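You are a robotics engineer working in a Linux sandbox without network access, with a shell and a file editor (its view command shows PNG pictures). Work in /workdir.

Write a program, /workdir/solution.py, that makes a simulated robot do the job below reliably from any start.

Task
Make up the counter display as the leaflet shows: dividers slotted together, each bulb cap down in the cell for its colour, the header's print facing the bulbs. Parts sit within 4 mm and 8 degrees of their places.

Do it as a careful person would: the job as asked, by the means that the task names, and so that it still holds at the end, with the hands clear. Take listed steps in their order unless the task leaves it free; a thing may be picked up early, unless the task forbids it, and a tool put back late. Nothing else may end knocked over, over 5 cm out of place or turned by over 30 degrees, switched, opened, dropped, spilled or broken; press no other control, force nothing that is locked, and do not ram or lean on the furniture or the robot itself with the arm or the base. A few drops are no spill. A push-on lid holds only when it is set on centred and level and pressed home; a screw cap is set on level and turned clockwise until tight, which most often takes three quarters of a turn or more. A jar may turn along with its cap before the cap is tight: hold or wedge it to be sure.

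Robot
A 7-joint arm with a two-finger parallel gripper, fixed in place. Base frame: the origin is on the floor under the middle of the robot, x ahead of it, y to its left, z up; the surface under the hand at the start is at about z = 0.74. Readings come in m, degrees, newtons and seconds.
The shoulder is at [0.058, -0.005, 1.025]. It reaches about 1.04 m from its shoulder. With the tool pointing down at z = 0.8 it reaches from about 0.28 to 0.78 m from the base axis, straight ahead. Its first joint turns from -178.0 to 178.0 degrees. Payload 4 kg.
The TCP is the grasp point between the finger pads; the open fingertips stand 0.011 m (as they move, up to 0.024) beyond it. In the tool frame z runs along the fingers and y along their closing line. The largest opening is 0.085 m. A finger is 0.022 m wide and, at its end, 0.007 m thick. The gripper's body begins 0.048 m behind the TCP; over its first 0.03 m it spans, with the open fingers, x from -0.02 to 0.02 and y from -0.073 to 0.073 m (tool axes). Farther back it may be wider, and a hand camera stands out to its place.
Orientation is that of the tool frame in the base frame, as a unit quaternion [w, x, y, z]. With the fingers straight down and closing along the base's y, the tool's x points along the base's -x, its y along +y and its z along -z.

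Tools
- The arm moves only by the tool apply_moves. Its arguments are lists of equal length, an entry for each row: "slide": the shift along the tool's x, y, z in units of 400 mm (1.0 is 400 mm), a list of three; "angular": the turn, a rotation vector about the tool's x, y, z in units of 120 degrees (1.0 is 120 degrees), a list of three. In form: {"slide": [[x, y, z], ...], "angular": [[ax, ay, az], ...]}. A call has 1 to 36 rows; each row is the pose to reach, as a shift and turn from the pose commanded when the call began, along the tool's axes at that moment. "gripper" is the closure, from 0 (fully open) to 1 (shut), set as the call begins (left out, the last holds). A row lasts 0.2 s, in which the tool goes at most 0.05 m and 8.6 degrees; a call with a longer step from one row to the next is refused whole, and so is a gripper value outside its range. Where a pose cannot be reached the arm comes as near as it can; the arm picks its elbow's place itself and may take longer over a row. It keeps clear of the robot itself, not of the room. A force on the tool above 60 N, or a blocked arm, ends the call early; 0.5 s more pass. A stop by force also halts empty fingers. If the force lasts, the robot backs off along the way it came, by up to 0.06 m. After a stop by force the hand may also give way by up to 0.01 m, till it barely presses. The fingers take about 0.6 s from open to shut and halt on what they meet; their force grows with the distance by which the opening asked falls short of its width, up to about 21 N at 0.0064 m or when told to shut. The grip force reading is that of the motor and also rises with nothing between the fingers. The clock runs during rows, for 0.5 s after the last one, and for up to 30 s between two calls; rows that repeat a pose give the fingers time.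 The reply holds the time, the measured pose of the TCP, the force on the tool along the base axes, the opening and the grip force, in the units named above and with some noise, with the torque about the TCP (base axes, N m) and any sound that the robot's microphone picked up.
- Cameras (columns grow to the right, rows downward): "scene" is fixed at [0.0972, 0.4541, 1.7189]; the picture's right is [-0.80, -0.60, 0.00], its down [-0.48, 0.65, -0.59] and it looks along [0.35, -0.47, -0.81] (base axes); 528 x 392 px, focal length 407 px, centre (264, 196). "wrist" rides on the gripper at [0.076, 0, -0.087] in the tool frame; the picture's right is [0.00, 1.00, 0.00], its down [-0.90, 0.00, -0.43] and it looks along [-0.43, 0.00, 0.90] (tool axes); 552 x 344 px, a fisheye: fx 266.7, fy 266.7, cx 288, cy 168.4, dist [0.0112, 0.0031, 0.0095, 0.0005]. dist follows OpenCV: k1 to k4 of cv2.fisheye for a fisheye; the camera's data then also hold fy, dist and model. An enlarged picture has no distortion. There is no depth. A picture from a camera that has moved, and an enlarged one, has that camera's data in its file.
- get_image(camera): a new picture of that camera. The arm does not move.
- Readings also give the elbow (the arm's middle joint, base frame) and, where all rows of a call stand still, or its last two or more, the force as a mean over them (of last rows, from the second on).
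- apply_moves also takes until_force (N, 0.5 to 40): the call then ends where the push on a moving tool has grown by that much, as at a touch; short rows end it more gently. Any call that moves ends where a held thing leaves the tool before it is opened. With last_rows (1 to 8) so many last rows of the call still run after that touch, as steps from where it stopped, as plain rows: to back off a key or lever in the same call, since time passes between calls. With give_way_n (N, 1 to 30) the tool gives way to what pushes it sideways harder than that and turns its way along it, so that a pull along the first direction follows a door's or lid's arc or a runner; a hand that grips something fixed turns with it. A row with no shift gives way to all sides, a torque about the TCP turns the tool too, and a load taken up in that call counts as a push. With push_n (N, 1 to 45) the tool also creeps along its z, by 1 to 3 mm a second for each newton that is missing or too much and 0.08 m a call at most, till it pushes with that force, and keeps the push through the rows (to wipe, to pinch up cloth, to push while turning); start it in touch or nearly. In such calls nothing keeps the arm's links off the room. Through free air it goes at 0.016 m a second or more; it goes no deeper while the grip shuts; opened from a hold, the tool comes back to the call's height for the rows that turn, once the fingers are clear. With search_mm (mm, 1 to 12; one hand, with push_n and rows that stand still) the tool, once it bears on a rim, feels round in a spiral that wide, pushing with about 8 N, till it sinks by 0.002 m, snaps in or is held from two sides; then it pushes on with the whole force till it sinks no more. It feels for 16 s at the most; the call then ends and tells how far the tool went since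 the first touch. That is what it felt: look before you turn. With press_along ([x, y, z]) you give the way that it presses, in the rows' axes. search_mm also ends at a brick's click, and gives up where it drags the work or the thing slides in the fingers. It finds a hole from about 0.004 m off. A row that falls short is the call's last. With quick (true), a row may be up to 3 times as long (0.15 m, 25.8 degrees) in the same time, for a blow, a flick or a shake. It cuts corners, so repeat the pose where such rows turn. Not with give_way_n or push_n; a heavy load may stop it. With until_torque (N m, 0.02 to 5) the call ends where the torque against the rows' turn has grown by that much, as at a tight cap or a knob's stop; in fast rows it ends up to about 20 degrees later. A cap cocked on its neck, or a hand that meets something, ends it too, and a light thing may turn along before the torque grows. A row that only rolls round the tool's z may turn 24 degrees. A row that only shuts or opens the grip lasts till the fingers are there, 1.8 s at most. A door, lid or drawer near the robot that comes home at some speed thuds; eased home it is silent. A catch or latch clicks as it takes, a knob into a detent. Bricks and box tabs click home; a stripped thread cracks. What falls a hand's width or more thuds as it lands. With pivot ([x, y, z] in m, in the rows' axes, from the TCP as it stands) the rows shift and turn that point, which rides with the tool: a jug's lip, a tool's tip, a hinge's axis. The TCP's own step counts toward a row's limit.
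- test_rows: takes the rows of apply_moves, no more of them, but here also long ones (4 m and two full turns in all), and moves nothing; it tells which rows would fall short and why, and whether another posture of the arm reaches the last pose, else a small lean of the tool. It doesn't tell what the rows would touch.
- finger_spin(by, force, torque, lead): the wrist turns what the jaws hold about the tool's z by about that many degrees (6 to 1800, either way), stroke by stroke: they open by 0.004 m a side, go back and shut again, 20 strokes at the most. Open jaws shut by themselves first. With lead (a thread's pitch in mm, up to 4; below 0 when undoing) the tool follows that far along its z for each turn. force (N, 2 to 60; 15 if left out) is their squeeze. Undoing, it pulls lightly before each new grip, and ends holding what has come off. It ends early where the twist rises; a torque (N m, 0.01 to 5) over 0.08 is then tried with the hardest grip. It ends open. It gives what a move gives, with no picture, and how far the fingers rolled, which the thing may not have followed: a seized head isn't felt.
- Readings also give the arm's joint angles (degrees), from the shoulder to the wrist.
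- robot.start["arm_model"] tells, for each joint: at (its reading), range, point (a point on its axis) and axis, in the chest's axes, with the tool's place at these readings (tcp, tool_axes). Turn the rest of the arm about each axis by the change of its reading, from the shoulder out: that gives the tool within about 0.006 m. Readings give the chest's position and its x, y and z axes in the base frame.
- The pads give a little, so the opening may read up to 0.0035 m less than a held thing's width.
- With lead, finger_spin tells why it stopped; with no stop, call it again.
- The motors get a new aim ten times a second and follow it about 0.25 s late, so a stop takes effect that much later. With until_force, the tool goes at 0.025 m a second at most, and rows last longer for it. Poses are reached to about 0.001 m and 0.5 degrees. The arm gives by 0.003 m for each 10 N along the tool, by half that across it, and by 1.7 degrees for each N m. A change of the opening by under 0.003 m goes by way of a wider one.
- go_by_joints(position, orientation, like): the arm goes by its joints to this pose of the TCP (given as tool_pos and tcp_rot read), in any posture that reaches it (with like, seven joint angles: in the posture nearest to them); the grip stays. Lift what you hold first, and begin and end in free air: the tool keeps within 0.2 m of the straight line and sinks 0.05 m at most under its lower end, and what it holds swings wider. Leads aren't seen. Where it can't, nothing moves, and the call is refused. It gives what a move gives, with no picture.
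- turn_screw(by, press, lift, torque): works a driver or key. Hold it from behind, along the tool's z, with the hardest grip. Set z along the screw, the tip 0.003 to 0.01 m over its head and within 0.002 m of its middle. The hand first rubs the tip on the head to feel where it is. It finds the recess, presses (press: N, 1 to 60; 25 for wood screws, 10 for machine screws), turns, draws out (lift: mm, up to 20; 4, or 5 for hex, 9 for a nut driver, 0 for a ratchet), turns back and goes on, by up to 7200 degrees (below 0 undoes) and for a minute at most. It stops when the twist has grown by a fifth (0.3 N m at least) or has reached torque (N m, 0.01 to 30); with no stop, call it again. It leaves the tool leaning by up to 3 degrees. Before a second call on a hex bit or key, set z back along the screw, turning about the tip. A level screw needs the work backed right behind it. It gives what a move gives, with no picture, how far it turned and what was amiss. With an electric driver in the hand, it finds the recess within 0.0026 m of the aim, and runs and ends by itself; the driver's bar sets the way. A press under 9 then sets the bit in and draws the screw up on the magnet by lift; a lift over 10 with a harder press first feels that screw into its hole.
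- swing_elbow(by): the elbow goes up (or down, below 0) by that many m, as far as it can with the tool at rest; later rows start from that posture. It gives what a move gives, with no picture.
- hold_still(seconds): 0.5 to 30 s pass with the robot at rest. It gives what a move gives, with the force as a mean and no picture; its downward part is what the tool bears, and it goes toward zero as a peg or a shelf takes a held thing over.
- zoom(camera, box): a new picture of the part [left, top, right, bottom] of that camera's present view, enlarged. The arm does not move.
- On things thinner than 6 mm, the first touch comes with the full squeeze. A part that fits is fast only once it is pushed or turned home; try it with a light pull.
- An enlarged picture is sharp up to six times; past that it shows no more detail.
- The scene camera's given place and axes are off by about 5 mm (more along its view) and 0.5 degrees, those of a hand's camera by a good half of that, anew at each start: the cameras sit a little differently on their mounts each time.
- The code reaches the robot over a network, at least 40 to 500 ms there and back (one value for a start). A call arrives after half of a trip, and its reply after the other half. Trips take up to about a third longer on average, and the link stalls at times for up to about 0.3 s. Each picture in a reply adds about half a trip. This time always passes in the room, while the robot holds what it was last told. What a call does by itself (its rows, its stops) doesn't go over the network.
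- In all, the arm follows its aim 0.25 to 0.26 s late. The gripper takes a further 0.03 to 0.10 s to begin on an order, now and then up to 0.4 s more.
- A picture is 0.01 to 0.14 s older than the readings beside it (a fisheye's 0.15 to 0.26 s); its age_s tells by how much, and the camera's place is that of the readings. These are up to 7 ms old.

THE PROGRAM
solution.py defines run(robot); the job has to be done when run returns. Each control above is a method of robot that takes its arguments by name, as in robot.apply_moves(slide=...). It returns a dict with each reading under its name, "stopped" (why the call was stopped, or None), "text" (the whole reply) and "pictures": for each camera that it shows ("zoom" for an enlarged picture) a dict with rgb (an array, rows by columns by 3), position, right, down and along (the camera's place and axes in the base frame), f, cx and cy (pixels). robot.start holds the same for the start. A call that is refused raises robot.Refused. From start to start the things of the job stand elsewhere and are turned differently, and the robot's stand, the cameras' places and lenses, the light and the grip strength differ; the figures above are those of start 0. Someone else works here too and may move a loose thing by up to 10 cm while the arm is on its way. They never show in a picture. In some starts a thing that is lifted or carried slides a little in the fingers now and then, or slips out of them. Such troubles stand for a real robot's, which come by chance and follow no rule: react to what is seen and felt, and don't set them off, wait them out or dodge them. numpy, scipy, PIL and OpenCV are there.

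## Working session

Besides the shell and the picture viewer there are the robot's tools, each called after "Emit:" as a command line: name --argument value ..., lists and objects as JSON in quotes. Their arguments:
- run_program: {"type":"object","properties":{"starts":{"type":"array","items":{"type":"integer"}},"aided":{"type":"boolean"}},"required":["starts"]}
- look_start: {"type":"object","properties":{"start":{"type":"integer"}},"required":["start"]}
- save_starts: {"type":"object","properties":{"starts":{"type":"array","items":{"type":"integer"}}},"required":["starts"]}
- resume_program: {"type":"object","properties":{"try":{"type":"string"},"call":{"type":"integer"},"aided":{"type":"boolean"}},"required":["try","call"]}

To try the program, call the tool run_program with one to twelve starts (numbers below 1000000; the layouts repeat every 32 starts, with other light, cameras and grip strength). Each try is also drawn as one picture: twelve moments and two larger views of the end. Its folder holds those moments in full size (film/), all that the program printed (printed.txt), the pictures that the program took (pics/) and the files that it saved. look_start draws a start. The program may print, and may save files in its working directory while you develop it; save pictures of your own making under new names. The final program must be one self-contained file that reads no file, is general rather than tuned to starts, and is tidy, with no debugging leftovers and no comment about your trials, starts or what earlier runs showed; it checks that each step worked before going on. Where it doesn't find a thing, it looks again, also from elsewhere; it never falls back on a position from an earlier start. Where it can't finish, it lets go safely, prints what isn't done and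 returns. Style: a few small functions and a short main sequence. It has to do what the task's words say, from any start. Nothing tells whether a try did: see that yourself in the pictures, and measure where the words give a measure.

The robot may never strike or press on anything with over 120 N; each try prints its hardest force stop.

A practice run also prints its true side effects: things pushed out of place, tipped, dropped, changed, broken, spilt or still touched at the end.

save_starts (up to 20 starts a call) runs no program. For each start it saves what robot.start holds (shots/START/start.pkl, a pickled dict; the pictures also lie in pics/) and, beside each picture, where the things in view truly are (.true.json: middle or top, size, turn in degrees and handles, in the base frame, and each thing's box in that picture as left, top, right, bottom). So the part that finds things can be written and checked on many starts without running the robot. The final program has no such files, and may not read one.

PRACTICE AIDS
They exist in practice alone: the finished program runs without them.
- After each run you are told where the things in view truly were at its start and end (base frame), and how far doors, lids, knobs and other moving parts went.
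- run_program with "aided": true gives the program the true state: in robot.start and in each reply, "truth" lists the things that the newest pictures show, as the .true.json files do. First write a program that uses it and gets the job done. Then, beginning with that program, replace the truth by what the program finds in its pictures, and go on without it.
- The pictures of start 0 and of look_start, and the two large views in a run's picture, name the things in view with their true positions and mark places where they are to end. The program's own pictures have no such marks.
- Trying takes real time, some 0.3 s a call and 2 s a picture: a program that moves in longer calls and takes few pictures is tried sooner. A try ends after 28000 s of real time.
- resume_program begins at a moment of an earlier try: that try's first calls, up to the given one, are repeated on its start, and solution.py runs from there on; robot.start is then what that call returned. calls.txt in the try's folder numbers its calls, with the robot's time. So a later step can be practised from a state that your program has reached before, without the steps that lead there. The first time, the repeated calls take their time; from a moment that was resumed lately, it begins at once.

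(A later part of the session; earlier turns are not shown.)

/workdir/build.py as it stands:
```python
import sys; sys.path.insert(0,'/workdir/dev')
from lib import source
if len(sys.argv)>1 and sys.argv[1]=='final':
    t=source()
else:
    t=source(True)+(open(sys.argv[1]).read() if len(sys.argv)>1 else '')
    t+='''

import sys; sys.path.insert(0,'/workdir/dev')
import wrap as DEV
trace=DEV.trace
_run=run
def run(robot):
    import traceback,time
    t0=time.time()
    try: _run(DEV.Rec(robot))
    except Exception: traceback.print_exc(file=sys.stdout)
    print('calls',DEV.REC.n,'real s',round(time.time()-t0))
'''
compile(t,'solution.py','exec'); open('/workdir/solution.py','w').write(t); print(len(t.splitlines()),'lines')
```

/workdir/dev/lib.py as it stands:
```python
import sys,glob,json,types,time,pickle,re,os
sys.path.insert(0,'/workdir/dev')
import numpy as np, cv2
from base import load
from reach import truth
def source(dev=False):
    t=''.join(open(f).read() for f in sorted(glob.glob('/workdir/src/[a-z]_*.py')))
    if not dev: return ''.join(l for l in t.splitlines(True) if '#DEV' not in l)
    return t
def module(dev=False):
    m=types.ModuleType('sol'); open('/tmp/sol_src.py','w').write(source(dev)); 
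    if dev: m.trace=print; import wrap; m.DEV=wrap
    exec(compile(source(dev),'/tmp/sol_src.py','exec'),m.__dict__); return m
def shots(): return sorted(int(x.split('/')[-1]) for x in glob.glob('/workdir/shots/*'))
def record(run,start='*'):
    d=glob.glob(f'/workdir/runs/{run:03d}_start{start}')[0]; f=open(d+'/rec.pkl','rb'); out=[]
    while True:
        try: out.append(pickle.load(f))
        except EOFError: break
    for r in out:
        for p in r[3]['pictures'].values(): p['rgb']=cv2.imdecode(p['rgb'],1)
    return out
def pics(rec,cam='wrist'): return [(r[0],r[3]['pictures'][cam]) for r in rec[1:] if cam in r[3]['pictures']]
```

```bash
cd /workdir && cat src/d_find.py src/e_job.py
```

```text
# ---------------------------------------------------------------- finding things

TRAY_OUTLINE = np.concatenate([strokes(box(-TRAY_SIDE, TRAY_SIDE, TRAY_FRONT, TRAY_BACK, RIM), 24)] + [
    strokes((cell + ring(HOLE_RADIUS / np.cos(np.pi / 12), 12) + FLOOR * UP)[::-1], 1) for cell in CELLS])
TRAY_OUTLINE[48:72, :, 2] = BACK_RIM
OUTLINE_PART = np.repeat(range(5), [24, 24, 24, 24, 12 * len(CELLS)])  # front, right, back and left rim, holes
END_BLUR = 0.001  # how much shorter a card looks at each end, for its cut corners
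LIMB = 0.7  # pixels by which a globe's shaded rim makes it look smaller
NECK, CAP, BESIDE_CAP = (np.array([(0, y, -z) for y in across for z in down]) / 1000 for across, down in (
    (range(-9, 10, 3), (24, 26)), (range(-12, 13, 2), range(31, 44, 2)), ((-16, 16), range(25, 50, 2))))


def search_tray(view, centre, half, yaws, step, filled=0):
    """Finds the tray by its outline and, while no cell is filled, by its holes."""
    face, around, outline = (box(-x, x, -y, y) for x, y in ((0.124, 0.093), (0.145, 0.114), (0.131, 0.1)))
    holes = (view.pale(), FLOOR, face, [face], [cell + ring(HOLE_RADIUS, 12) for cell in CELLS])
    layers = [(1 - view.table() if filled else view.pale(), RIM, around, [outline], [])]
    return search(view, layers + ([] if filled else [holes, holes]), centre, half, yaws, step)


def search_rack(view, slots, centre, half, yaws, step):
    """Finds the rack by the dividers that are still in the given slots."""
    strips = [box(-CARD_SIZE[RACK_SLOTS[y]][0] / 2, CARD_SIZE[RACK_SLOTS[y]][0] / 2, y - 0.004, y + 0.004)
              for y in slots]
    extent = box(-0.14, 0.14, min(slots) - 0.025, max(slots) + 0.025)
    return search(view, [(view.tan(), RACK_FOOT + 0.022, extent, strips, [])], centre, half, yaws, step)


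def print_share(view, header):
    """How much of the header's face shows the print's blue, if it stands so."""
    face = np.stack(np.meshgrid(np.arange(-0.115, 0.12, 0.01), 0, np.arange(-0.104, 0, 0.01)), -1)[0]
    return sample(view.tinted(235, 30, 0.15, 0.08), view.pixels(placed(header, face))).mean()


def search_header(view, centre, yaws):
    """Finds the rack by the header's white top edge."""
    y = max(RACK_SLOTS)
    edge = (view.pale(), RACK_FOOT + CARD_SIZE["header"][2], box(-0.135, 0.135, -0.008, 0.008),
            [box(-0.122, 0.122, -0.001, 0.001)], [])
    return [(score, pose @ shift(y=-y)) for score, pose in search(view, [edge], centre, 0.13, yaws, 0.0015)]


def search_strip(view, kind, centre, half, yaws):
    """Finds a divider that lies on its face, on the table or higher up. Returns (contrast, pose of its middle)."""
    x, _, y = np.divide(CARD_SIZE[kind], 2)
    found = [(score, shift(z=z) @ pose) for z in TABLE + np.array([0.002, 0.018, 0.034, 0.05]) for score, pose in search(
        view, [(view.tan(0.13), z, box(-x - 0.02, x + 0.02, -y - 0.005, y + 0.005), [box(-x, x, -y, y)], [])],
        centre, half, yaws, 0.002)]
    return max(found, key=lambda entry: entry[0], default=(0, None))


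def clear_strokes(view, tray, filled):
    """The strokes of the tray's outline to go by: not the holes of filled cells, nor the rim of a pale wall
    that is seen from outside."""
    x, y, _ = placed(inv(tray), view.origin)
    walls = [True, x < TRAY_SIDE, y < TRAY_BACK and filled < len(CELLS), x > -TRAY_SIDE]
    return np.r_[np.repeat(walls, 24), np.repeat(np.arange(len(CELLS)) >= filled, 12)]


def fit_tray(views, tray, mount, filled=0, slack=0.0, reaches=(6, 3, 2)):
    """Refines the tray's pose and, given slack, the camera's mount. The pose is None unless the holes and
    each wall's rim were found where the pictures should show them."""
    chosen = [clear_strokes(view, tray, filled) for view in views]

    def model(x):
        outline = placed(tray @ standing(*x[:3]), TRAY_OUTLINE)
        return [view.remount(mount + x[3:]).pixels(outline[some]) for view, some in zip(views, chosen)]

    spread = np.r_[0.01, 0.01, 5, np.repeat([0.004, 0.4], 3) * slack]
    x, found = fit([view.pale() * view.uncovered() for view in views], model, spread, reaches)
    shown = np.concatenate([np.isfinite(sample(view.uncovered(), marks)).all(1) & view.shows(marks[:, 0])
                            for view, marks in zip(views, model(x))])
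    parts = np.concatenate([OUTLINE_PART[some] for some in chosen])
    hits, seen = np.bincount(parts, found & shown), np.bincount(parts, shown)
    trace('   tray fit', x[:3], hits, seen) #DEV
    sure = hits.sum() > 30 and (hits > 0.4 * seen - 3).all()
    return tray @ standing(*x[:3]) if sure else None, mount + x[3:]


def fit_card(view, kind, card, spread=(0.01, 3)):
    """Refines a card's place across its length, and its yaw, by its top edge; None if the edge is not there."""
    length, thickness, _ = CARD_SIZE[kind]
    sides = strokes(box(-length / 2, length / 2, -thickness / 2, thickness / 2), 40).reshape(4, 40, 2, 3)
    across = placed(inv(card), view.origin)[1]
    outline = np.concatenate([sides[i] for i, sign in ((0, -1), (2, 1)) if kind == "header" or sign * across < 0.012])
    x, found = fit([view.card_tone(kind)], lambda x: [view.pixels(placed(card @ standing(0, *x), outline))],
                   np.array(spread), (12, 5, 2))
    shown = view.shows(view.pixels(placed(card @ standing(0, *x), outline[:, 0])), 2, FINGER_ROW - 5)
    trace('   card fit', x, found.sum(), shown.sum()) #DEV
    return card @ standing(0, *x) if found.sum() > max(8, 0.42 * shown.sum()) else None


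def fit_ends(view, kind, card):
    """Refines a card's place along its length by where its edge stops; None if neither end stands out."""
    length, _, height = CARD_SIZE[kind]
    image, offsets, found = view.card_tone(kind), np.arange(-0.045, 0.045, 0.00025), []
    for sign in (1, -1):
        beyond = sign * placed(inv(card), view.origin)[0] > length / 2
        line = np.outer(length / 2 + offsets, sign * X) - (height - CHAMFER if beyond else CHAMFER) * UP
        pixels = view.pixels(placed(card, line))
        shown = view.shows(pixels, 2, FINGER_ROW - 2)
        if shown.sum() < 60 or (beyond and kind == "header"):
            continue
        tones, places = sample(image, pixels[None, shown])[0], offsets[shown]
        inside, outside = np.median(tones[:30]), 0.0
        for _ in range(2):
            excess = np.minimum(tones, inside) - (inside + outside) / 2
            end = places[np.cumsum(np.minimum(excess, 2 * excess)).argmax()]
            outside = np.interp(end + 0.003, places, tones)
        trace('   end', sign, beyond, round(end * 1000, 1), inside, outside) #DEV
        if inside > 0.1 and outside < 0.4 * inside and places[20] < end < places[-1] - 0.003:
            found.append(sign * (end + END_BLUR))
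    return card @ shift(np.mean(found)) if found and np.ptp(found) < 0.005 else None


def fit_strip(view, kind, strip):
    """Refines a lying divider's pose and turns it so that y points to its top edge. One that leans on something
    looks narrower. None unless both long edges and the notches were found."""
    length, _, height = CARD_SIZE[kind]
    image, outline = view.card_tone(kind), strokes(box(-length / 2, length / 2, -height / 2, height / 2), 24)

    def model(x):
        return [view.pixels(placed(strip @ shift(*x[:3]) @ turn((0, *x[3:5])), outline * (1, 1 + x[5], 1)))]

    x, found = fit([image], model, np.array([0.01, 0.01, 0.02, 3, 3, 0.04]), (12, 5, 2))
    strip = strip @ shift(*x[:3]) @ turn((0, *x[3:5]))
    near_notch = np.stack(np.meshgrid(np.arange(-0.007, 0.0071, 0.0005), np.arange(0.003, 0.0101, 0.001), 0), -1)[:, :, 0]
    dips = [sum(np.ptp(sample(image, view.pixels(placed(strip, near_notch * (1, side, 1) + notch * X))).mean(0))
                for notch in NOTCHES[kind]) for side in (1, -1)]
    trace('   strip fit', x, found.reshape(4, -1).mean(1), dips) #DEV
    edges = found.reshape(4, -1)[::2].mean(1)
    if not (edges.min() > 0.65 and -0.5 < x[5] < 0.2 and max(dips) > max(0.12, 4 * min(dips))):
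        return None
    return strip if (dips[0] > dips[1]) == (kind == "long divider") else strip @ turn(UP, 180)


def read_plan(view):
    """The colours of the leaflet's plan, row by row from the back, and the leaflet's pose; None if not seen."""
    colours, spots = [], []
    for colour, hue in HUES.items():
        mask = view.tinted(*hue, 0.35, 0.3).astype(np.uint8)
        _, _, stats, centres = cv2.connectedComponentsWithStats(mask, connectivity=4)
        for (_, _, width, height, area), centre in zip(stats[1:], centres[1:]):
            if 20 < area < 900 and area > 0.55 * width * height:
                colours.append(colour)
                spots.append(centre)
    spots = np.reshape(spots, (-1, 2))
    plan = placed(shift(z=PLAN_HEIGHT) @ turn(X, 90 - LEAFLET_LEAN), np.array(CELLS) / CELL * PLAN_PITCH)
    for left, right in itertools.permutations(view.at_height(spots, plan[0, 2]), 2):
        leaflet = standing(*(left + right)[:2] / 2, bearing(right - left)) @ shift(y=-plan[0, 1])
        if abs(norm(right - left) - 3 * PLAN_PITCH) < 0.005 and placed(inv(leaflet), SHOULDER)[1] < 0:
            expected = view.pixels(placed(leaflet, plan))
            misses = norm(expected[:, None] - spots, axis=-1)
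            reading = [colours[i] for i in misses.argmin(1)]
            if misses.min(1).max() < 0.22 * norm(expected[1] - expected[0]):
                return reading, leaflet
    return None


def fit_globe(view, colour, centre, spread=(0.01, 0.01, 0.03)):
    """Refines a globe's place by its outline. Also tells which share of the outline was found."""
    def model(x):
        sight = centre + x - view.origin
        right = unit(np.cross(view.axes[1], sight))
        radius = GLOBE - LIMB * norm(sight) / view.picture["f"]
        circle = strokes(ring(radius, 48), 1) @ np.array([right, np.cross(right, unit(sight)), sight])
        return [view.pixels(view.origin + circle + sight * np.sqrt(1 - (GLOBE / norm(sight)) ** 2))]

    size = GLOBE / norm(centre - view.origin) * view.picture["f"]
    x, found = fit([view.rgb @ np.float32(CONTRASTS[colour])], model, np.array(spread), (size / 2.5, size / 6, 2))
    return centre + x, found.mean()


def spot_bulbs(view):
    """The bulbs that a picture from the hand shows, as (colour, middle of the globe)."""
    step, bulbs = 0.003, []
    for colour, hue in HUES.items():
        plan, places = view.from_above(view.tinted(*hue), view.origin, 0.45, TABLE + 0.04, step)
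        inner, outer = (cv2.GaussianBlur(plan, (0, 0), sigma / step) for sigma in (0.013, 0.035))
        score = inner - outer
        for place in places[(score > 0.2) & (score == cv2.dilate(score, np.ones((11, 11))))]:
            centre, found = fit_globe(view, colour, place)
            if found > 0.6 and 0.01 < centre[2] - TABLE < 0.085 and all(norm(centre - c) > GLOBE for _, c in bulbs):
                bulbs.append((colour, centre))
    return bulbs


def find_cap(view, colour, centre, tilt):
    """The pose that fits best for a bulb with this tilt, and how well its neck, its cap and the table
    beside the cap show past the globe."""
    poses = np.array([shift(*centre) @ turn(UP, heading) @ turn(Y, -tilt) for heading in range(360)])
    shares = []
    for image, part in ((view.tinted(*HUES[colour]), NECK), (1 - view.table(), CAP), (view.table(), BESIDE_CAP)):
        points = np.array([placed(pose, part) for pose in poses])
        shown = norm(np.cross(unit(points - view.origin), centre - view.origin), axis=-1) > GLOBE + 0.001
        shares.append((sample(image, view.pixels(points)) * shown).sum(1) / np.maximum(shown.sum(1), 10))
    best = np.sum(shares, 0).argmax()
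    return poses[best], np.array(shares)[:, best]


def fit_bulb(view, colour, centre):
    """A bulb's pose and tilt from a close look. It lies, leans, or stands on the table or in the stock's pad."""
    centre, _ = fit_globe(view, colour, centre)
    pixel = view.pixels(centre)
    if centre[2] < TABLE + GLOBE + 0.008:
        return find_cap(view, colour, view.at_height(pixel, TABLE + GLOBE), LYING)[0], LYING
    on_table = sample(view.table(), view.pixels(centre * [1, 1, 0] + FLOOR * UP + ring(0.028, 36))[None]).mean() > 0.05
    for tilt in (LYING, LEANING):
        pose, (neck, cap, beside) = find_cap(view, colour, centre, tilt)
        trace('   cap', tilt, round(centre[2], 4), on_table, neck.round(2), cap.round(2), beside.round(2)) #DEV
        if neck > 0.5 or (on_table and cap + beside > 1.8):
            return shift(z=0.003) @ pose, LEANING
    feet = [TABLE] if on_table else [SEAT, FLOOR]
    return shift(*view.at_height(pixel, STEM + min(feet, key=lambda z: abs(z + STEM - centre[2])))), 0


def globe_miss(view, colour, centre):
    """How far a globe is from where it is expected, across the line of sight; None if it is not there."""
    seen, found = fit_globe(view, colour, centre, (0.005, 0.005, 0.005))
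    sight = unit(seen - view.origin)
    trace('   globe', found) #DEV
    return view.origin + sight * (sight @ (centre - view.origin)) - centre if found > 0.35 else None


# ---------------------------------------------------------------- what is known of the bench

class Bench:
    """Where the things stand, as last seen."""

    def __init__(self, arm):
        self.arm = arm
        self.tray = self.rack = self.leaflet = self.plan = None
        self.slots, self.loose, self.seated, self.filled = list(RACK_SLOTS), [], [], 0

    def card(self, slot):
        return self.rack @ in_rack(slot)

    def bulbs(self, colour):
        """The loose bulbs of a colour, the handiest first. Those printed on the leaflet do not count."""
        centres = [centre for c, centre in self.loose if c == colour and norm(centre - SHOULDER) < 0.9
                   and clearance(centre[None], self.arm.keep_off) > 0]
        return sorted(centres, key=lambda centre: norm((centre - self.tray[:3, 3])[:2]) - 20 * centre[2])

    def forget(self, centre):
        self.loose = [entry for entry in self.loose if norm((entry[1] - centre)[:2]) > 1.2 * GLOBE]

    def obstacles(self, but=None, walls=True, margin=0.005):
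        """What the hand must keep off, each with a margin, but for the card of the given slot."""
        solids = [solid(shift(z=TABLE), (-2, -2, -1), (2, 2, 0.4 * margin)), *self.arm.keep_off]
        solids += [card_solid(RACK_SLOTS[slot], self.card(slot), margin) for slot in self.slots if slot != but]
        solids += [solid(shift(*centre), (0, 0, -STEM), (0, 0, 0), GLOBE + 0.004) for _, centre in self.loose]
        solids += [(self.tray @ pose, half, rounding) for pose, half, rounding in self.seated]
        if walls:
            solids += [solid(self.tray, (x0, y0, 0), (x1, y1, top), 0.6 * margin) for x0, x1, y0, y1, top in TRAY_PARTS]
        return solids

    def note_bulbs(self, view):
        """Updates the loose bulbs: those that the view shows, and those that it should show but does not."""
        seen, kept = spot_bulbs(view), []
        for colour, centre in self.loose:
            pixel, sight = view.pixels(centre), unit(centre - view.origin)
            again = any(colour == c and norm(np.cross(sight, other - view.origin)) < GLOBE for c, other in seen)
            gone = view.shows(pixel, 5) and sample(view.table(), pixel[None, None])[0, 0] > 0.5
            if not again and not gone:
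                kept.append((colour, centre))
        self.loose = kept + [(colour, at_rest(view, centre)) for colour, centre in seen]
        for cell in CELLS[:self.filled]:
            self.forget(placed(self.tray, cell))


def in_rack(slot):
    return shift(0, slot, RACK_FOOT + CARD_SIZE[RACK_SLOTS[slot]][2])


def card_solid(kind, card, margin):
    length, thickness, height = CARD_SIZE[kind]
    return solid(card, (-length / 2, -thickness / 2, -height), (length / 2, thickness / 2, 0), margin)


def at_rest(view, centre):
    """Moves a globe along its line of sight to the height of a standing or a lying bulb, if it is near that."""
    z = min(TABLE + STEM, TABLE + GLOBE, key=lambda z: abs(z - centre[2]))
    return view.at_height(view.pixels(centre), z) if abs(z - centre[2]) < 0.02 else centre


def crowding(points, solids):
    """A cost for coming too near the obstacles."""
    gap = clearance(points, solids)
    return np.inf if gap < -0.004 else 8000 * max(0.0, 0.002 - gap)


def look_at(arm, target, distance, angle=None, slant=0):
    """A picture of the target from above; unless told otherwise, the wrist turns as little as it can."""
    arm.travel(viewpoint(target, distance, np.clip(arm.joints[6] + 180, 30, 330) if angle is None else angle, slant))
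    return arm.look()


def look_along(arm, pose, distance):
    """A picture from above in which the pose's x axis runs from side to side."""
    angle = (bearing(pose[:3, 0]) - bearing(pose[:3, 3] - SHOULDER) - 90) % 180
    angles = [a for a in (angle, angle + 180) if 20 < a < 340]
    return look_at(arm, pose[:3, 3], distance, min(angles, key=lambda a: abs(a - arm.joints[6] - 180)))


def overviews(arm):
    """Pictures of the whole bench: the first one, then new ones with the arm out of the way on either side."""
    yield View(arm.robot.start["pictures"]["scene"])
    for azimuth in (-40, 70):
        arm.travel(from_polar(azimuth, 0.38, 1.08, azimuth + 180, 0, 0, 0))
        yield View(arm.robot.get_image(camera="scene")["pictures"]["scene"])


def survey(bench):
    """Finds the tray. The pad that holds spare bulbs looks much like it, so the one nearer the rack is tried first."""
    arm, middle = bench.arm, (0.35, 0.15)
    for scene in overviews(arm):
        rack = search_rack(scene, bench.slots[:-1], middle, 0.7, np.arange(0, 360, 4), 0.004)[0][1]
        guesses = [pose for score, pose in search_tray(scene, middle, 0.6, np.arange(0, 180, 4), 0.004) if score > 0.18]
        for guess in sorted(guesses, key=lambda pose: norm((pose - rack)[:2, 3])):
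            view = look_at(arm, placed(guess, FLOOR * UP), 0.33)
            found = search_tray(view, guess[:2, 3], 0.15, np.arange(0, 180, 3), 0.003)
            for (_, pose), flip in itertools.product(found, (0, 180)):
                bench.tray, _ = fit_tray([view], pose @ turn(UP, flip), arm.mount, slack=1.0)
                if bench.tray is not None and calibrate(bench):
                    return
    raise Unfinished("the tray was not found")


def find_rack(bench):
    """Finds the full rack by its dividers, and which way round it stands by the header's print."""
    slots, header = bench.slots[:-1], in_rack(max(RACK_SLOTS))
    for angle, scene in zip((None, 90, 270), overviews(bench.arm)):
        guess = search_rack(scene, slots, bench.tray[:2, 3], 0.45, np.arange(0, 360, 4), 0.004)[0][1]
        view = look_at(bench.arm, placed(guess, RACK_FOOT * UP), 0.38, angle)
        for score, rack in search_rack(view, slots, guess[:2, 3], 0.18, np.arange(0, 360, 2), 0.003)[:1]:
            bench.rack = max(rack, rack @ turn(UP, 180), key=lambda rack: print_share(view, rack @ header))
            trace('RACK', score, print_share(view, bench.rack @ header), bench.rack[:2, 3], bearing(bench.rack[:, 0])) #DEV
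            if score > 0.3 and print_share(view, bench.rack @ header) > 0.2:
                return
    raise Unfinished("the rack was not found")


def calibrate(bench):
    """Works out, from four looks at the tray, where it stands and how the hand's camera sits on its mount."""
    arm, middle = bench.arm, placed(bench.tray, FLOOR * UP)
    aside = turn(UP, bearing(middle - SHOULDER))[:3, 1]
    shots = [(315, 0.30, 0.0, 18), (225, 0.26, 0.06, 0), (135, 0.28, -0.06, -10), (45, 0.30, 0.0, 18)]
    views = [look_at(arm, middle + off * aside, distance, angle, slant)
             for angle, distance, off, slant in (shots if arm.joints[6] > 0 else shots[::-1])]
    tray, mount = fit_tray(views, bench.tray, arm.mount, slack=1.0, reaches=(9, 4, 2, 2))
    if tray is not None:
        bench.tray, arm.mount = tray, mount
        trace('TRAY', tray[:2, 3], bearing(tray[:, 0]), mount) #DEV
        for view in views:
            bench.note_bulbs(view)
    return tray is not None


def find_tray(bench):
    """Looks for the tray from above, around where it last stood."""
    yaws = bearing(bench.tray[:, 0]) + np.arange(-45, 46, 2)
    for distance, angle in ((0.36, None), (0.42, 90), (0.42, 270)):
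        view = look_at(bench.arm, placed(bench.tray, FLOOR * UP), distance, angle)
        for _, guess in search_tray(view, bench.tray[:2, 3], 0.14, yaws, 0.003, bench.filled):
            tray, _ = fit_tray([view], guess, bench.arm.mount, bench.filled, reaches=(9, 4, 2))
            if tray is not None:
                bench.tray = tray
                return
    raise Unfinished("the tray was not found again")


def read_leaflet(bench):
    """Reads the plan of colours, looking beyond the tray in one direction after another."""
    offset = placed(bench.tray, FLOOR * UP) - SHOULDER
    for azimuth, slant in itertools.product((-12, -28, 5, 25), (25, 15)):
        target = SHOULDER + placed(turn(UP, azimuth), offset + 0.2 * unit(offset * [1, 1, 0]))
        found = read_plan(look_at(bench.arm, target, 0.38 - slant / 800, 25 if bench.arm.joints[6] < 0 else 335, slant))
        if found:
            bench.plan, leaflet = found
            face = leaflet @ shift(z=PLAN_HEIGHT) @ turn(X, -LEAFLET_LEAN)
            bench.arm.keep_off = [solid(face, (-0.342, 0, -0.045), (0.078, 0.15, 0.257), 0.008)]
            trace('PLAN', ''.join(c[0] for c in bench.plan)) #DEV
            return
    raise Unfinished("the leaflet's plan was not found")


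def find_bulbs(bench, colour):
    """Looks over the table, first on the side away from the rack, until a bulb of the colour is known."""
    start = bearing(bench.tray[:3, 3] - SHOULDER)
    way = np.sign(wrap(start - bearing(bench.rack[:3, 3] - SHOULDER)))
    for radius, azimuth in itertools.product((0.52, 0.36, 0.66), (35, 65, 10, 90, -20, -50)):
        if bench.bulbs(colour):
            return bench.bulbs(colour)
        target = SHOULDER + placed(turn(UP, start + way * azimuth), (radius, 0, TABLE + STEM - SHOULDER[2]))
        if clearance(target[None], bench.arm.keep_off) > 0.05:
            bench.note_bulbs(look_at(bench.arm, target, 0.36, 90 if bench.arm.joints[6] < 0 else 270))
        trace('BULBS', [(c[0], p.round(3).tolist()) for c, p in bench.loose]) #DEV
    raise Unfinished(f"no {colour} bulb was found")
```

```bash
cd /workdir && cat src/f_put.py src/g_cards.py src/h_bulbs.py
```

```text
# ---------------------------------------------------------------- putting a thing into the tray

EASY_REACH = 0.48


def aim(bench, seat, held, outline, measure):
    """Carries the thing in the hand over its seat in the tray's frame and looks at both. held is its pose in
    the tool frame, and is returned as refined by measure(view, pose)."""
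    arm = bench.arm
    for _ in range(3):
        arm.load = placed(held, outline)
        arm.travel(shift(z=HOVER - placed(seat, outline)[:, 2].min()) @ bench.tray @ seat @ inv(held))
        view = arm.look()
        tray, seen = fit_tray([view], bench.tray, arm.mount, bench.filled)[0], measure(view, view.tool @ held)
        trace('   held', None if seen is None else (inv(held) @ inv(view.tool) @ seen)[:3, 3], 'tray', None if tray is None else (inv(bench.tray) @ tray)[:2, 3]) #DEV
        DEV.held(view.tool, held, seen) #DEV
        held = held if seen is None else inv(view.tool) @ seen
        if tray is not None:
            bench.tray = tray
            break
        find_tray(bench)
    return held


def put(bench, seat, held, outline, entry, measure):
    """Lowers the thing in the hand to its seat; entry is how far above it the thing may first touch.
    True once it is down, with the hand still shut."""
    arm = bench.arm
    for width in (4, 5, 7, 9):
        held = aim(bench, seat, held, outline, measure)
        down = bench.tray @ seat @ inv(held)
        if arm.feel(shift(z=entry + 0.004) @ down):
            arm.trim(shift(z=entry + 0.004) @ down)
            arm.feel(shift(z=-entry - 0.008) @ arm.pose, 5.0, 0.003)
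        trace('   short of seat', arm.measured[2, 3] - down[2, 3]) #DEV
        for options in ({}, {"search_mm": width}):
            if 0.005 < arm.measured[2, 3] - down[2, 3] < entry:
                arm.press(**options)
                trace('NOTE pressed', len(options), round((arm.measured[2, 3] - down[2, 3]) * 1000)) #DEV
        if arm.measured[2, 3] - down[2, 3] < 0.005:
            return True
        arm.line(shift(z=0.015) @ arm.pose)
    return False


def put_aside(arm):
    """Lowers the thing in the hand onto a free part of the table that is easy to reach, and lets go."""
    carried, step = shift(*-arm.pose[:3, 3]) @ arm.pose, 0.005
    azimuth = bearing(arm.pose[:3, 3] - SHOULDER)
    target = SHOULDER + placed(turn(UP, azimuth), (EASY_REACH, 0, TABLE - SHOULDER[2]))
    view = look_at(arm, target, 0.4)
    bare, places = view.from_above(view.table(), target, 0.3, TABLE, step)
    room = step * cv2.distanceTransform(np.pad(bare > 0.5, 1).astype(np.uint8), cv2.DIST_L2, 5)[1:-1, 1:-1]
    merit = np.minimum(room, 0.1) - 0.4 * np.abs(norm((places - SHOULDER)[..., :2], axis=-1) - EASY_REACH)
    spot = places.reshape(-1, 3)[merit.argmax()]
    pose = turn(UP, bearing(spot - SHOULDER) - azimuth) @ carried
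    trace('NOTE put aside at', spot, room.ravel()[merit.argmax()]) #DEV
    arm.travel(shift(*spot + (0.07 - placed(pose, arm.load)[:, 2].min()) * UP) @ pose)
    arm.feel(shift(*spot + 0.025 * UP) @ pose, 6.0)
    let_go(arm, arm.opening + 0.015)


def let_go(arm, width):
    """Opens a little and draws the fingers out."""
    arm.load = arm.load[:0]
    arm.grip(width)
    arm.line(shift(z=0.02) @ arm.pose @ shift(z=-0.03))


# ---------------------------------------------------------------- dividers and header

CARD_GAP = 0.019
# How a card is pinched: the grip's depth, the depth of the line that the hand leans about, its leans, its opening.
PINCHES = {"header": (0.014, 0.007, range(-18, 19, 3), CARD_GAP), "standing": (0.011, 0.016, range(-30, 31, 3), CARD_GAP),
           "lying": (0.011, 0.026, (-50, -45), 0.031)}
ASTRIDE = shift(0, 0.009, -0.018)  # from the pinch to where the fingers have both edges of a lying divider between them
GRIP_OFFSETS = {"long divider": np.arange(-0.091, 0.1, 0.013), "short divider": (-0.062, -0.014, 0, 0.014, 0.062),
                "header": np.arange(-0.108, 0.11, 0.012)}


def card_outline(kind):
    length, _, height = CARD_SIZE[kind]
    return strokes(box(-length / 2, length / 2, -height, 0), 8)[:, 0] @ turn(X, 90)[:3, :3].T


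def plan_card_grip(bench, slot, card, seat, pinch):
    """Chooses how to hold a card: (tool in the card's frame, the hand's lean across the card, its seat), or None.
    The lean keeps the hand off the header or brings the card within reach; the card follows it once lifted."""
    kind, (depth, hinge, rolls, opening) = RACK_SLOTS[slot], PINCHES[pinch]
    length, _, height = CARD_SIZE[kind]
    at_card, at_tray = bench.obstacles(slot), bench.obstacles(slot, walls=False)
    wide, narrow = hand_outline(opening), hand_outline(CARD_GAP)
    outline, rise = card_outline(kind), HOVER - seat[2, 3] + height

    def poses(offset, side, pitch, roll, flip):
        grip = shift(offset, 0, -depth) @ turn(Y, pitch) @ turn(UP, side) @ DOWN @ shift(z=-tips(0))
        return grip, shift(z=-hinge) @ turn(X, roll) @ shift(z=hinge), seat @ turn(UP, flip)

    def costs(offset, side, pitch, roll, flip):
        yield 60 * abs(offset) + 0.7 * abs(pitch) + 0.6 * abs(roll)
        yield 500 * abs(offset) if kind == "header" else sight(offset, side, pitch)
        yield placing(offset, side, pitch, flip)
        grip, lean, place = poses(offset, side, pitch, roll, flip)
        pick = card @ lean @ (ASTRIDE if pinch == "lying" else shift()) @ grip
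        yield max(strain(pick), strain(pick @ shift(z=-0.045)), strain(shift(z=0.03) @ pick))
        yield abs(twist(pick) - twist(bench.tray @ place @ grip)) / 60
        yield crowding(np.r_[placed(pick, wide), placed(pick @ shift(z=-0.045), wide),
                             placed(shift(z=0.03) @ card @ lean, outline)], at_card)

    @functools.cache
    def sight(offset, side, pitch):
        grip = poses(offset, side, pitch, 0, 0)[0]
        end = max(placed(inv(grip), [length / 2 * X, -length / 2 * X]), key=lambda point: point[0])
        slant = np.degrees(np.arctan2(CAMERA[0] - end[0], end[2] - CAMERA[2]))
        return 0.3 * abs(slant - 3) if -6 < slant < 25 else 25

    @functools.cache
    def placing(offset, side, pitch, flip):
        grip, _, place = poses(offset, side, pitch, 0, flip)
        down = bench.tray @ place @ grip
        return max(strain(down), strain(shift(z=rise) @ down)) + crowding(placed(down, narrow), at_tray)

    best = cheapest(itertools.product(GRIP_OFFSETS[kind], (0, 180), range(-35, 36, 5), rolls,
                                      (0,) if kind == "header" else (0, 180)), costs)
    return best and poses(*best)


def find_header_end(bench, slot):
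    """Looks closely at one end of the header, as neither shows once the hand is over its middle."""
    card = bench.card(slot)
    for target in sorted(placed(card, [0.087 * X, -0.087 * X]), key=lambda point: -norm(point - bench.tray[:3, 3])):
        view = look_at(bench.arm, target, 0.17)
        seen = fit_card(view, "header", card)
        seen = seen if seen is None else fit_ends(view, "header", seen)
        DEV.card(seen, "header") #DEV
        if seen is not None:
            bench.rack = seen @ inv(card) @ bench.rack
            return True
    return False


def search_dividers(view, bench, yaws):
    """Finds the rack by its dividers. Its last place is favoured, lest a missing one pass for a shift by one slot."""
    found = [(favour * score, rack) for half, favour in ((0.01, 1.2), (0.14, 1.0))
             for score, rack in search_rack(view, bench.slots[:-1], bench.rack[:2, 3], half, yaws, 0.002)]
    return sorted(found, key=lambda entry: -entry[0])


def find_card(bench, slot):
    """Looks for the rack from above, by the cards that are still in it."""
    header, yaws = RACK_SLOTS[slot] == "header", bearing(bench.rack[:, 0]) + np.arange(-40, 41, 2)
    if header and find_header_end(bench, slot):
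        return True
    ahead = placed(bench.card(slot), -0.03 * header * Y)
    for distance, angle in ((0.28, None), (0.36, 90), (0.36, 270)):
        view = look_at(bench.arm, ahead, distance, angle)
        found = search_header(view, ahead[:2], yaws) if header else search_dividers(view, bench, yaws)
        trace('   rack', [round(float(s), 2) for s, _ in found], found and apart(found[0][1], bench.rack)) #DEV
        if found and found[0][0] > 0.27:
            bench.rack = found[0][1]
            if not header or find_header_end(bench, slot):
                return True
    return False


def lift_card(arm, kind, pose, held):
    """Pinches a card at the tool's pose and lifts it; held is the card's pose in the tool frame. True if it came."""
    if arm.feel(pose) and 0.0012 < arm.grip(0) < 0.009:
        arm.load = placed(held, card_outline(kind))
        if arm.line(shift(z=0.03) @ arm.pose, 0.008):
            return True
    let_go(arm, CARD_GAP)
    return False


def take_card(bench, slot, seat):
    """Lifts the card out of the rack. Returns its seat and its pose in the tool frame, or None."""
    arm, kind = bench.arm, RACK_SLOTS[slot]
    if not find_card(bench, slot):
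        return None
    plan = plan_card_grip(bench, slot, bench.card(slot), seat, "header" if kind == "header" else "standing")
    if plan is None:
        raise Unfinished(f"a {kind} is out of reach")
    grip, lean, place = plan
    arm.travel(bench.card(slot) @ lean @ grip @ shift(z=-0.045), CARD_GAP)
    view = arm.look()
    card = fit_card(view, kind, bench.card(slot))
    if card is None or apart(card, bench.card(slot)) > 0.01:
        return None
    seen = None if kind == "header" else fit_ends(view, kind, card)
    card = card if seen is None else seen
    DEV.card(card, kind) #DEV
    bench.rack = card @ inv(bench.card(slot)) @ bench.rack
    return (place, inv(grip)) if lift_card(arm, kind, card @ lean @ grip, inv(grip)) else None


# ---------------------------------------------------------------- bulbs

BULB_GAP, DEEP, SHALLOW = 0.064, 0.008, -0.003  # the opening, and how far the fingertips go past the globe's middle
ANY_YAW = range(0, 360, 15)
ACROSS, ASKEW = ([yaw for yaw in ANY_YAW if abs(wrap(2 * yaw)) <= 2 * limit] for limit in (15, 45))
BULB_OUTLINE = np.r_[ring(GLOBE, 8), ring(CAP_RADIUS, 4) - STEM * UP]


def plan_bulb_grip(bench, view, bulb, cell, yaws, depth=DEEP):
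    """Chooses how to hold a bulb: (tool in the bulb's frame, its seat), or None. The hand is pitched to reach
    far, and to take a lying bulb so that it can be turned upright."""
    at_bulb, at_tray = bench.obstacles(), bench.obstacles(walls=False)
    wide, narrow, now = hand_outline(BULB_GAP), hand_outline(2 * GLOBE + 0.005), bench.arm.joints[6] + 180
    cluttered = 1 - view.table()

    def poses(yaw, pitch, corner):
        grip = turn(UP, yaw) @ turn(Y, pitch) @ DOWN @ shift(z=depth - tips(2 * GLOBE))
        return grip, shift(*cell + (SEAT + STEM) * UP) @ turn(UP, corner - yaw)

    def costs(yaw, pitch, corner):
        yield pitch ** 2 / 60
        grip, seat = poses(yaw, pitch, corner)
        pick, down = bulb @ grip, bench.tray @ seat @ grip
        yield 110 * (1 + pick[2, 2])
        yield max(strain(pick), strain(pick @ shift(z=-0.06)), strain(shift(z=0.03) @ pick))
        yield max(strain(down), strain(shift(z=HOVER - SEAT) @ down))
        yield (abs(twist(pick) - now) + abs(twist(pick) - twist(down))) / 30
        hand = placed(pick, wide)
        yield crowding(hand, at_bulb)
        yield crowding(placed(shift(z=0.005) @ down, narrow), at_tray)
        low = hand[hand[:, 2] < FLOOR + 0.003]
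        yield 2 * sample(cluttered, view.pixels(low)[None]).sum() if len(low) else 0

    best = cheapest(itertools.product(yaws, range(-56, 57, 4), (45, 135, 225, 315)), costs)
    return best and poses(*best)


def measure_bulb(view, colour, bulb):
    """Finds how far a held bulb has sunk in the fingers."""
    miss, sight = globe_miss(view, colour, bulb[:3, 3]), unit(bulb[:3, 3] - view.origin)
    return None if miss is None else shift(z=miss[2] / (1.1 - sight[2] ** 2)) @ bulb


def lift_bulb(arm, colour, bulb, grip, doubt):
    """Grips and lifts a bulb that must be within doubt of its pose. Returns its pose in the tool frame, or None."""
    arm.travel(bulb @ grip @ shift(z=-0.06), BULB_GAP)
    miss = globe_miss(arm.look(), colour, bulb[:3, 3])
    DEV.bulb(bulb, miss) #DEV
    if miss is None or norm(miss) > doubt:
        return None
    bulb = shift(*0.6 * miss[:2]) @ bulb
    if arm.feel(bulb @ grip) and 0.038 < arm.grip(0) < 0.05:
        held = inv(arm.measured) @ bulb
        arm.load = placed(held, BULB_OUTLINE)
        if arm.line(shift(z=0.03) @ arm.pose, 0.012):
            return held
    let_go(arm, BULB_GAP)
    return None


def seat_bulb(bench, colour, seat, held):
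    """Puts the bulb in the hand into its cell. True if it stays there once it is let go."""
    arm = bench.arm
    if not put(bench, seat, held, BULB_OUTLINE, FLOOR - SEAT, lambda view, bulb: measure_bulb(view, colour, bulb)):
        put_aside(arm)
        return False
    centre = placed(arm.measured, held[:3, 3]) * [1, 1, 0] + (SEAT + STEM) * UP
    let_go(arm, 2 * GLOBE + 0.005)
    miss = globe_miss(arm.look(), colour, centre)
    trace('   seated miss', None if miss is None else (miss * 1000).round(1)) #DEV
    return miss is not None and norm(miss) < 0.0035


def bring_bulb(bench, colour, centre, cell, second_try):
    """One try at bringing the bulb last seen at the centre to the cell. A bulb that cannot be turned upright
    from where it rests is first laid somewhere better. False if the hand has not lifted it."""
    view = look_at(bench.arm, centre, 0.22)
    bench.forget(centre)
    bench.note_bulbs(view)
    near = [other for other in bench.bulbs(colour) if norm((other - centre)[:2]) < 0.04]
    if not near:
        return False
    bulb, tilt = fit_bulb(view, colour, near[0])
    bench.forget(bulb[:3, 3])
    awkward = tilt == LEANING or (tilt == LYING and second_try)
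    direct = not awkward and plan_bulb_grip(bench, view, bulb, cell, ACROSS if tilt else ANY_YAW)
    if not direct:
        bulb = shift(*bulb[:3, 3]) @ turn(UP, bearing(bulb[:3, 0]))
    plan = direct or plan_bulb_grip(bench, view, bulb, cell, *((ASKEW, SHALLOW) if tilt == LYING else (ACROSS, DEEP)))
    held = plan and lift_bulb(bench.arm, colour, bulb, plan[0], 0.003 if direct else 0.008)
    if held is None:
        bench.loose.append((colour, bulb[:3, 3]))
        return False
    if not direct:
        put_aside(bench.arm)
    elif seat_bulb(bench, colour, plan[1], held):
        bench.seated.append(solid(plan[1], (0, 0, -STEM), (0, 0, 0), GLOBE))
        bench.filled += 1
    return True


def set_bulb(bench, colour):
    """Fills the next cell with a bulb of the colour."""
    arm, index, misses = bench.arm, bench.filled, 0
    for _ in range(10):
        known = find_bulbs(bench, colour)
        try:
            handled = bring_bulb(bench, colour, known[misses // 2 % len(known)], CELLS[index], misses % 2)
        except Slipped:
            trace('NOTE bulb slipped') #DEV
            handled = True
            let_go(arm, BULB_GAP)
        if bench.filled > index:
            return
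        misses = 0 if handled else misses + 1
        if handled:
            bench.note_bulbs(look_at(arm, arm.pose[:3, 3] * [1, 1, 0] + (TABLE + GLOBE) * UP, 0.3))
    raise Unfinished(f"a {colour} bulb could not be put into its cell")
```

```bash
cd /workdir && cat src/h_stray.py src/i_seat.py src/z_main.py; cat dev/ev.py; cat lg.sh
```

```text
# ---------------------------------------------------------------- a divider that has fallen over

EDGE_GAP = 0.031


def measure_strip(arm, kind, guess):
    """The pose of a lying divider from a close look, or None."""
    view = look_along(arm, guess, 0.23)
    score, strip = search_strip(view, kind, guess[:2, 3], 0.04, bearing(guess[:, 0]) + np.arange(-15, 16))
    strip = fit_strip(view, kind, strip) if score > 0.45 else None
    DEV.strip(score, strip, kind) #DEV
    return strip


def find_stray(bench, slot):
    """Looks under the hand, at the rack and at the tray for a divider that lies on its face."""
    arm, kind, looked = bench.arm, RACK_SLOTS[slot], []
    card = bench.card(slot)
    below = shift(*(arm.pose - card)[:2, 3]) @ card
    for place in (below, card, between(card, bench.tray @ shift(z=RIM), 0.5), bench.tray @ shift(z=RIM)):
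        if all(norm((place - other)[:2, 3]) > 0.1 for other in looked):
            looked.append(place)
            score, guess = search_strip(look_along(arm, place, 0.34), kind, place[:2, 3], 0.14, np.arange(0, 180, 2))
            trace('   stray', score, guess[:3, 3] if score else '') #DEV
            strip = measure_strip(arm, kind, guess) if score > 0.42 else None
            if strip is not None:
                return strip
    return None


def on_edge(strip):
    """The pose that a lying divider would have if it were stood up on its bottom edge."""
    height = CARD_SIZE["long divider"][2]
    return strip @ shift(0, -height / 2, height)


def rests(kind):
    """Places in the tray's frame where a divider can lie with room under it: from the front wall to the
    back wall, or across the long dividers."""
    slope = np.degrees(np.arctan2(BACK_RIM - RIM, TRAY_BACK - TRAY_FRONT)) if kind == "long divider" else 0
    offsets = (0.004,) if slope else (-0.008, -0.02)
    return [shift(x, y, (RIM + BACK_RIM) / 2) @ turn(X, slope) @ turn(UP, yaw)
            for x in (0.04, 0.09) for y in offsets for yaw in (90, 270)]


def plan_edge_grip(bench, slot, strip, seat):
    """Chooses how to hold a lying divider between its edges: (tool in its frame, the hand's lean across it, where
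    to lay it), or None. Only the fingertips may brush against the next card in the rack."""
    kind, hand, solids = RACK_SLOTS[slot], hand_outline(EDGE_GAP), bench.obstacles(slot)
    (length, _, height), body = CARD_SIZE[kind], hand[hand[:, 2] < tips(EDGE_GAP) - 0.02]
    bare = [solid(bench.rack, (-0.075, -0.1, 0), (0.075, 0.14, RACK_TOP), 0.003)] + bench.obstacles(slot, margin=0.0)[1:]
    places = [rest for rest in rests(kind) if plan_card_grip(bench, slot, on_edge(bench.tray @ rest), seat, "lying")]
    trace('   places', len(places)) #DEV

    def grip(offset, pitch, roll, side):
        room = placed(strip, offset * X)[2] - TABLE - np.sin(np.radians(np.abs([pitch, roll]))) @ (0.011, 0.024)
        return shift(offset, 0, -min(0.013, room)) @ turn(Y, pitch) @ turn(UP, side) @ DOWN @ shift(z=-tips(height))

    def reaching(pose):
        return max(strain(pose), strain(pose @ shift(z=-0.04)), strain(shift(z=0.04) @ pose))

    @functools.cache
    def picking(offset, pitch, roll, side):
        pick = strip @ turn(X, roll) @ grip(offset, pitch, roll, side)
        cost = reaching(pick) + crowding(placed(pick, hand), bare)
        return cost if cost == np.inf else cost + crowding(
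            np.r_[placed(pick, body), placed(pick @ shift(z=-0.03), body)], solids[1:])

    def costs(offset, pitch, roll, side, index):
        on_table = placed(strip, offset * X)[2] < TABLE + 0.008
        yield 100 * abs(offset) + (5 * (abs(pitch) + abs(roll)) if on_table else 0.5 * abs(pitch) + (roll - 12) ** 2 / 15)
        yield picking(offset, pitch, roll, side)
        down = bench.tray @ places[index] @ grip(offset, pitch, roll, side)
        yield reaching(down)
        yield crowding(placed(down, hand), solids)

    offsets = np.linspace(-1, 1, 17) * (length / 2 - 0.003)
    best = cheapest(itertools.product(offsets, range(-40, 41, 8), range(-12, 29, 4), (0, 180), range(len(places))), costs)
    return best and (grip(*best[:4]), turn(X, best[2]), places[best[4]])


def lay_on_tray(bench, slot, strip, seat):
    """Lifts a lying divider by its edges and lays it across the tray. Returns its pose there, or None.
    One that has flipped round between the pads is let go at a slant, so that it falls flat."""
    arm, (length, _, height) = bench.arm, CARD_SIZE[RACK_SLOTS[slot]]
    plan = plan_edge_grip(bench, slot, strip, seat)
    if plan is None:
        raise Unfinished(f"a fallen {RACK_SLOTS[slot]} is out of reach")
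    (grip, lean, rest), outline = plan, strokes(box(-length / 2, length / 2, -height / 2, height / 2), 8)[:, 0]
    pick = strip @ lean @ grip
    arm.travel(pick @ shift(z=-0.04), EDGE_GAP)
    arm.trim(pick @ shift(z=-0.04), np.zeros(3))
    arm.feel(shift(*(arm.pose - arm.measured)[:2, 3]) @ pick, 3.0, 0.003)
    trace('NOTE edge grip off', (arm.measured - pick)[:3, 3]) #DEV
    if not 0.0012 < arm.grip(0) < 1.15 * height:
        let_go(arm, EDGE_GAP)
        return None
    held = inv(shift(z=min(0.003, (arm.measured - pick)[2, 3])) @ grip)
    arm.load = placed(held, outline)
    arm.line(shift(z=0.035) @ arm.pose, 0.008)
    aim(bench, rest, held, outline, lambda view, strip: None)
    arm.feel(shift(z=-0.004) @ bench.tray @ rest @ inv(held), 3.0)
    if arm.opening < height / 2:
        trace('NOTE flipped') #DEV
        arm.line(shift(z=0.004) @ arm.pose @ held @ turn(X, 30) @ inv(held))
    let_go(arm, EDGE_GAP + 0.004)
    return bench.tray @ rest


def stand_up(arm, card, lean, grip):
    """Squeezes a divider that lies on the tray, with the hand leaning so that its edges slide round, then turns
    it upright. The upper finger keeps still meanwhile, as a stop for the bottom edge. False if something is in the way."""
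    hinge, astride = shift(z=PINCHES["lying"][1]), card @ lean @ ASTRIDE @ grip
    arm.travel(astride @ shift(z=-0.045), EDGE_GAP)
    if not arm.feel(astride):
        let_go(arm, EDGE_GAP)
        return False
    arm.trim(astride, np.zeros(3))
    for width in (0.018, 0.0135, 0.009, 0.005):
        arm.grip(width)
        hand = shift(0, width / 2, ASTRIDE[2, 3]) @ grip
        arm.line(card @ lean @ hand)
    return arm.glide([card @ inv(hinge) @ turn(turn_of(lean), share) @ hinge @ hand for share in np.linspace(1, 0, 10)])


def take_stray(bench, slot, strip, seat):
    """Takes a lying divider by way of the tray, where a finger can get under it. Returns as take_card does."""
    arm, kind = bench.arm, RACK_SLOTS[slot]
    rest = lay_on_tray(bench, slot, strip, seat)
    strip = None if rest is None else measure_strip(arm, kind, rest)
    if strip is None:
        return None
    card = on_edge(rest @ standing(*placed(inv(rest), strip[:3, 3])[:2], bearing((inv(rest) @ strip)[:, 0])))
    plan = plan_card_grip(bench, slot, card, seat, "lying")
    if plan is None:
        return None
    grip, lean, place = plan
    lifted = stand_up(arm, card, lean, grip) and lift_card(arm, kind, card @ grip, inv(grip))
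    return (place, inv(grip)) if lifted else None


# ---------------------------------------------------------------- seating the cards

def stands_seated(bench, kind, seat):
    """Looks from the side, where a raised end shows as a shift of the divider's top edge."""
    card = bench.tray @ seat
    target = min(placed(card, [0.13 * Y, -0.13 * Y]), key=lambda point: abs(norm(point - SHOULDER) - 0.5))
    view = look_at(bench.arm, target, 0.19)
    tray, _ = fit_tray([view], bench.tray, bench.arm.mount)
    card = card if tray is None else tray @ seat
    seen = fit_card(view, kind, card)
    ends = np.outer((-0.5, 0.5), CARD_SIZE[kind][0] * X)
    trace('   seated ends', None if seen is None else (placed(inv(card) @ seen, ends)[:, 1] * 1000).round(1)) #DEV
    return seen is not None and np.abs(placed(inv(card) @ seen, ends)[:, 1]).max() < 0.004


def seat_divider(bench, kind, seat, held):
    """Puts the divider in the hand into the tray, and lifts it again if it is not down at both ends."""
    arm, entry = bench.arm, RIM - FLOOR if kind == "long divider" else CARD_SIZE[kind][2]
    for _ in range(3):
        if not put(bench, seat, held, card_outline(kind), entry, lambda view, card: fit_ends(view, kind, card)):
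            break
        released = arm.measured
        let_go(arm, 0.013)
        if stands_seated(bench, kind, seat):
            return
        trace('NOTE divider not seated') #DEV
        arm.travel(released @ shift(z=-0.045), CARD_GAP)
        if not lift_card(arm, kind, released, held):
            raise Slipped(f"a {kind} could not be lifted again")
    raise Unfinished(f"a {kind} would not go in")


def seat_header(bench, seat, held):
    """Lowers the header before the tray's back wall, leans it on the wall and eases it down into the slot.
    Where a corner bears on the slot's end, the torque tells which way to go."""
    arm = bench.arm
    aim(bench, seat, held, card_outline("header"), lambda view, card: None)
    down, (along, back) = bench.tray @ seat @ inv(held), bench.tray[:3, :2].T
    before = shift(*(BACK_RIM - SEAT - 0.006) * UP - 0.005 * back) @ down
    if arm.feel(before, 2.0):
        arm.trim(before)
    arm.line(shift(*0.009 * back) @ arm.pose, 0.003)
    rest = arm.torque @ back
    for _ in range(60):
        if arm.measured[2, 3] - down[2, 3] < 0.02:
            arm.feel(shift(z=-0.024) @ arm.pose)
            break
        arm.follow([shift(z=-0.002) @ arm.pose] * 2)
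        torque = arm.torque @ back - rest
        trace('   header at', ((arm.measured - down)[:3, 3] @ bench.tray[:3, :3] * 1000).round(1), arm.force, (arm.torque @ bench.tray[:3, :3]).round(2)) #DEV
        if abs(torque) > 0.12:
            lifted = shift(z=0.004) @ arm.pose
            arm.follow([lifted] + [shift(*0.004 * np.sign(torque) * along) @ lifted] * 2)
    trace('   short of seat', arm.measured[2, 3] - down[2, 3]) #DEV
    if arm.measured[2, 3] - down[2, 3] > 0.012:
        raise Unfinished("the header would not go in")
    let_go(arm, 0.013)
    view = look_along(arm, bench.tray @ shift(0, -CELL, FLOOR) @ turn(UP, 90), 0.36)
    trace('NOTE header print', print_share(view, bench.tray @ seat), fit_card(view, "header", bench.tray @ seat) is not None) #DEV
    if print_share(view, bench.tray @ seat) < 0.2:
        raise Unfinished("the header's print is not seen behind the bulbs")


def set_card(bench, slot, seat):
    """Takes the card from its slot in the rack to its seat in the tray, and goes after it if it slips."""
    kind = RACK_SLOTS[slot]
    for attempt in range(8):
        try:
            strip = find_stray(bench, slot) if attempt and kind != "header" else None
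            taken = take_card(bench, slot, seat) if strip is None else take_stray(bench, slot, strip, seat)
            if taken is None:
                continue
            seat_header(bench, *taken) if kind == "header" else seat_divider(bench, kind, *taken)
            bench.slots.remove(slot)
            bench.seated.append(card_solid(kind, seat, 0.0))
            return
        except Slipped:
            trace('NOTE card slipped') #DEV
            let_go(bench.arm, CARD_GAP)
    raise Unfinished(f"a {kind} could not be taken")


# ---------------------------------------------------------------- the job

def make_up_display(bench):
    survey(bench)
    read_leaflet(bench)
    find_rack(bench)
    top = FLOOR + CARD_SIZE["long divider"][2]
    for slot, y in ((0.042, CELL / 2), (0.084, -CELL / 2)):
        set_card(bench, slot, shift(0, y, top))
    for slot, x in ((0.0, -CELL), (-0.042, 0), (-0.084, CELL)):
        set_card(bench, slot, shift(x, 0, top) @ turn(UP, 90))
    for colour in bench.plan:
        set_bulb(bench, colour)
    set_card(bench, max(RACK_SLOTS), shift(0, HEADER_SLOT, SEAT + CARD_SIZE["header"][2]))


def withdraw(arm):
    """Sets down what the hand still holds and raises the hand clear of everything."""
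    with contextlib.suppress(Unfinished, Slipped):
        if len(arm.load):
            put_aside(arm)
    with contextlib.suppress(Unfinished):
        look_at(arm, arm.pose[:3, 3] * [1, 1, 0] + TABLE * UP, 0.4)


def run(robot):
    bench = Bench(Arm(robot))
    try:
        make_up_display(bench)
    except (Unfinished, Slipped, robot.Refused) as trouble:
        left = [RACK_SLOTS[slot] for slot in bench.slots] + ["bulb"] * (len(CELLS) - bench.filled)
        print(f"Not finished: {trouble}. Not in place:", ", ".join(f"{left.count(k)} x {k}" for k in sorted(set(left))))
        withdraw(bench.arm)
import sys,glob,re
import numpy as np
for d in sorted(glob.glob(f'/workdir/runs/{int(sys.argv[1]):03d}_start*'),key=lambda d:int(d.split('start')[1])):
    L=open(d+'/log.txt').read().split('\n'); n=0; out=[]; miss=0; tries=0
    for l in L:
        m=re.match(r'  #(\d+)',l)
        if m: n=int(m[1])
        if 'left the tool' in l: out.append(f'#{n} SLIP '+re.search(r'p=\[.*?\]',l)[0])
        elif m and 'stopped' in l and 'as much as was asked' not in l and 'it sank' not in l: out.append(f'#{n} '+l[l.index('stopped'):][:90])
        m=re.search(r'TRUE held (\w+) moved in hand mm \(tool axes\) \[(.*?)\].*tilt (\d+)',l)
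        if m and (np.abs(np.array(m[2].split(),float)).max()>2.6 or int(m[3])>2): out.append(f'#{n} slid {m[1]} [{m[2]}] tilt {m[3]}')
        m=re.search(r'held .* tray \[(.*?)\]',l)
        if m and np.abs(np.array(m[1].split(),float)).max()>0.004: out.append(f'#{n} tray moved {m[1]}')
        if 'tray None' in l: out.append(f'#{n} notray')
        m=re.search(r'short of seat (\S+)',l)
        if m:
            tries+=1
            if float(m[1])>0.003: out.append(f'#{n} short {float(m[1])*1000:.0f}')
        if l.startswith('NOTE'): out.append(f'#{n} '+l[5:])
    print(d.split('/')[-1],f'({tries} puts):','; '.join(out))
#!/bin/bash
# lg.sh run from to : compact log between call numbers
f=runs/$1/log.txt
awk -v a=${2:-0} -v b=${3:-9999} '/^  #/{n=substr($1,2)+0} n>=a&&n<=b' $f | sed -e 's/ j=\[[^]]*\]//' -e 's/apply_moves/mv/' -e "s/get_image {'camera': 'wrist'}.*/img/" -e 's/ T=\[[^]]*\]//' -e "s/'//g" -e 's/until_force/uf/' -e 's/the force on the tool changed by as much as was asked/force/' -e 's/; the commanded pose is now the measured one//' -e 's/np.float64//g' | cut -c1-${4:-200}
```

```bash
cd /workdir && cp -r src /tmp/src_042 && python build.py
```

```text
1459 lines
```

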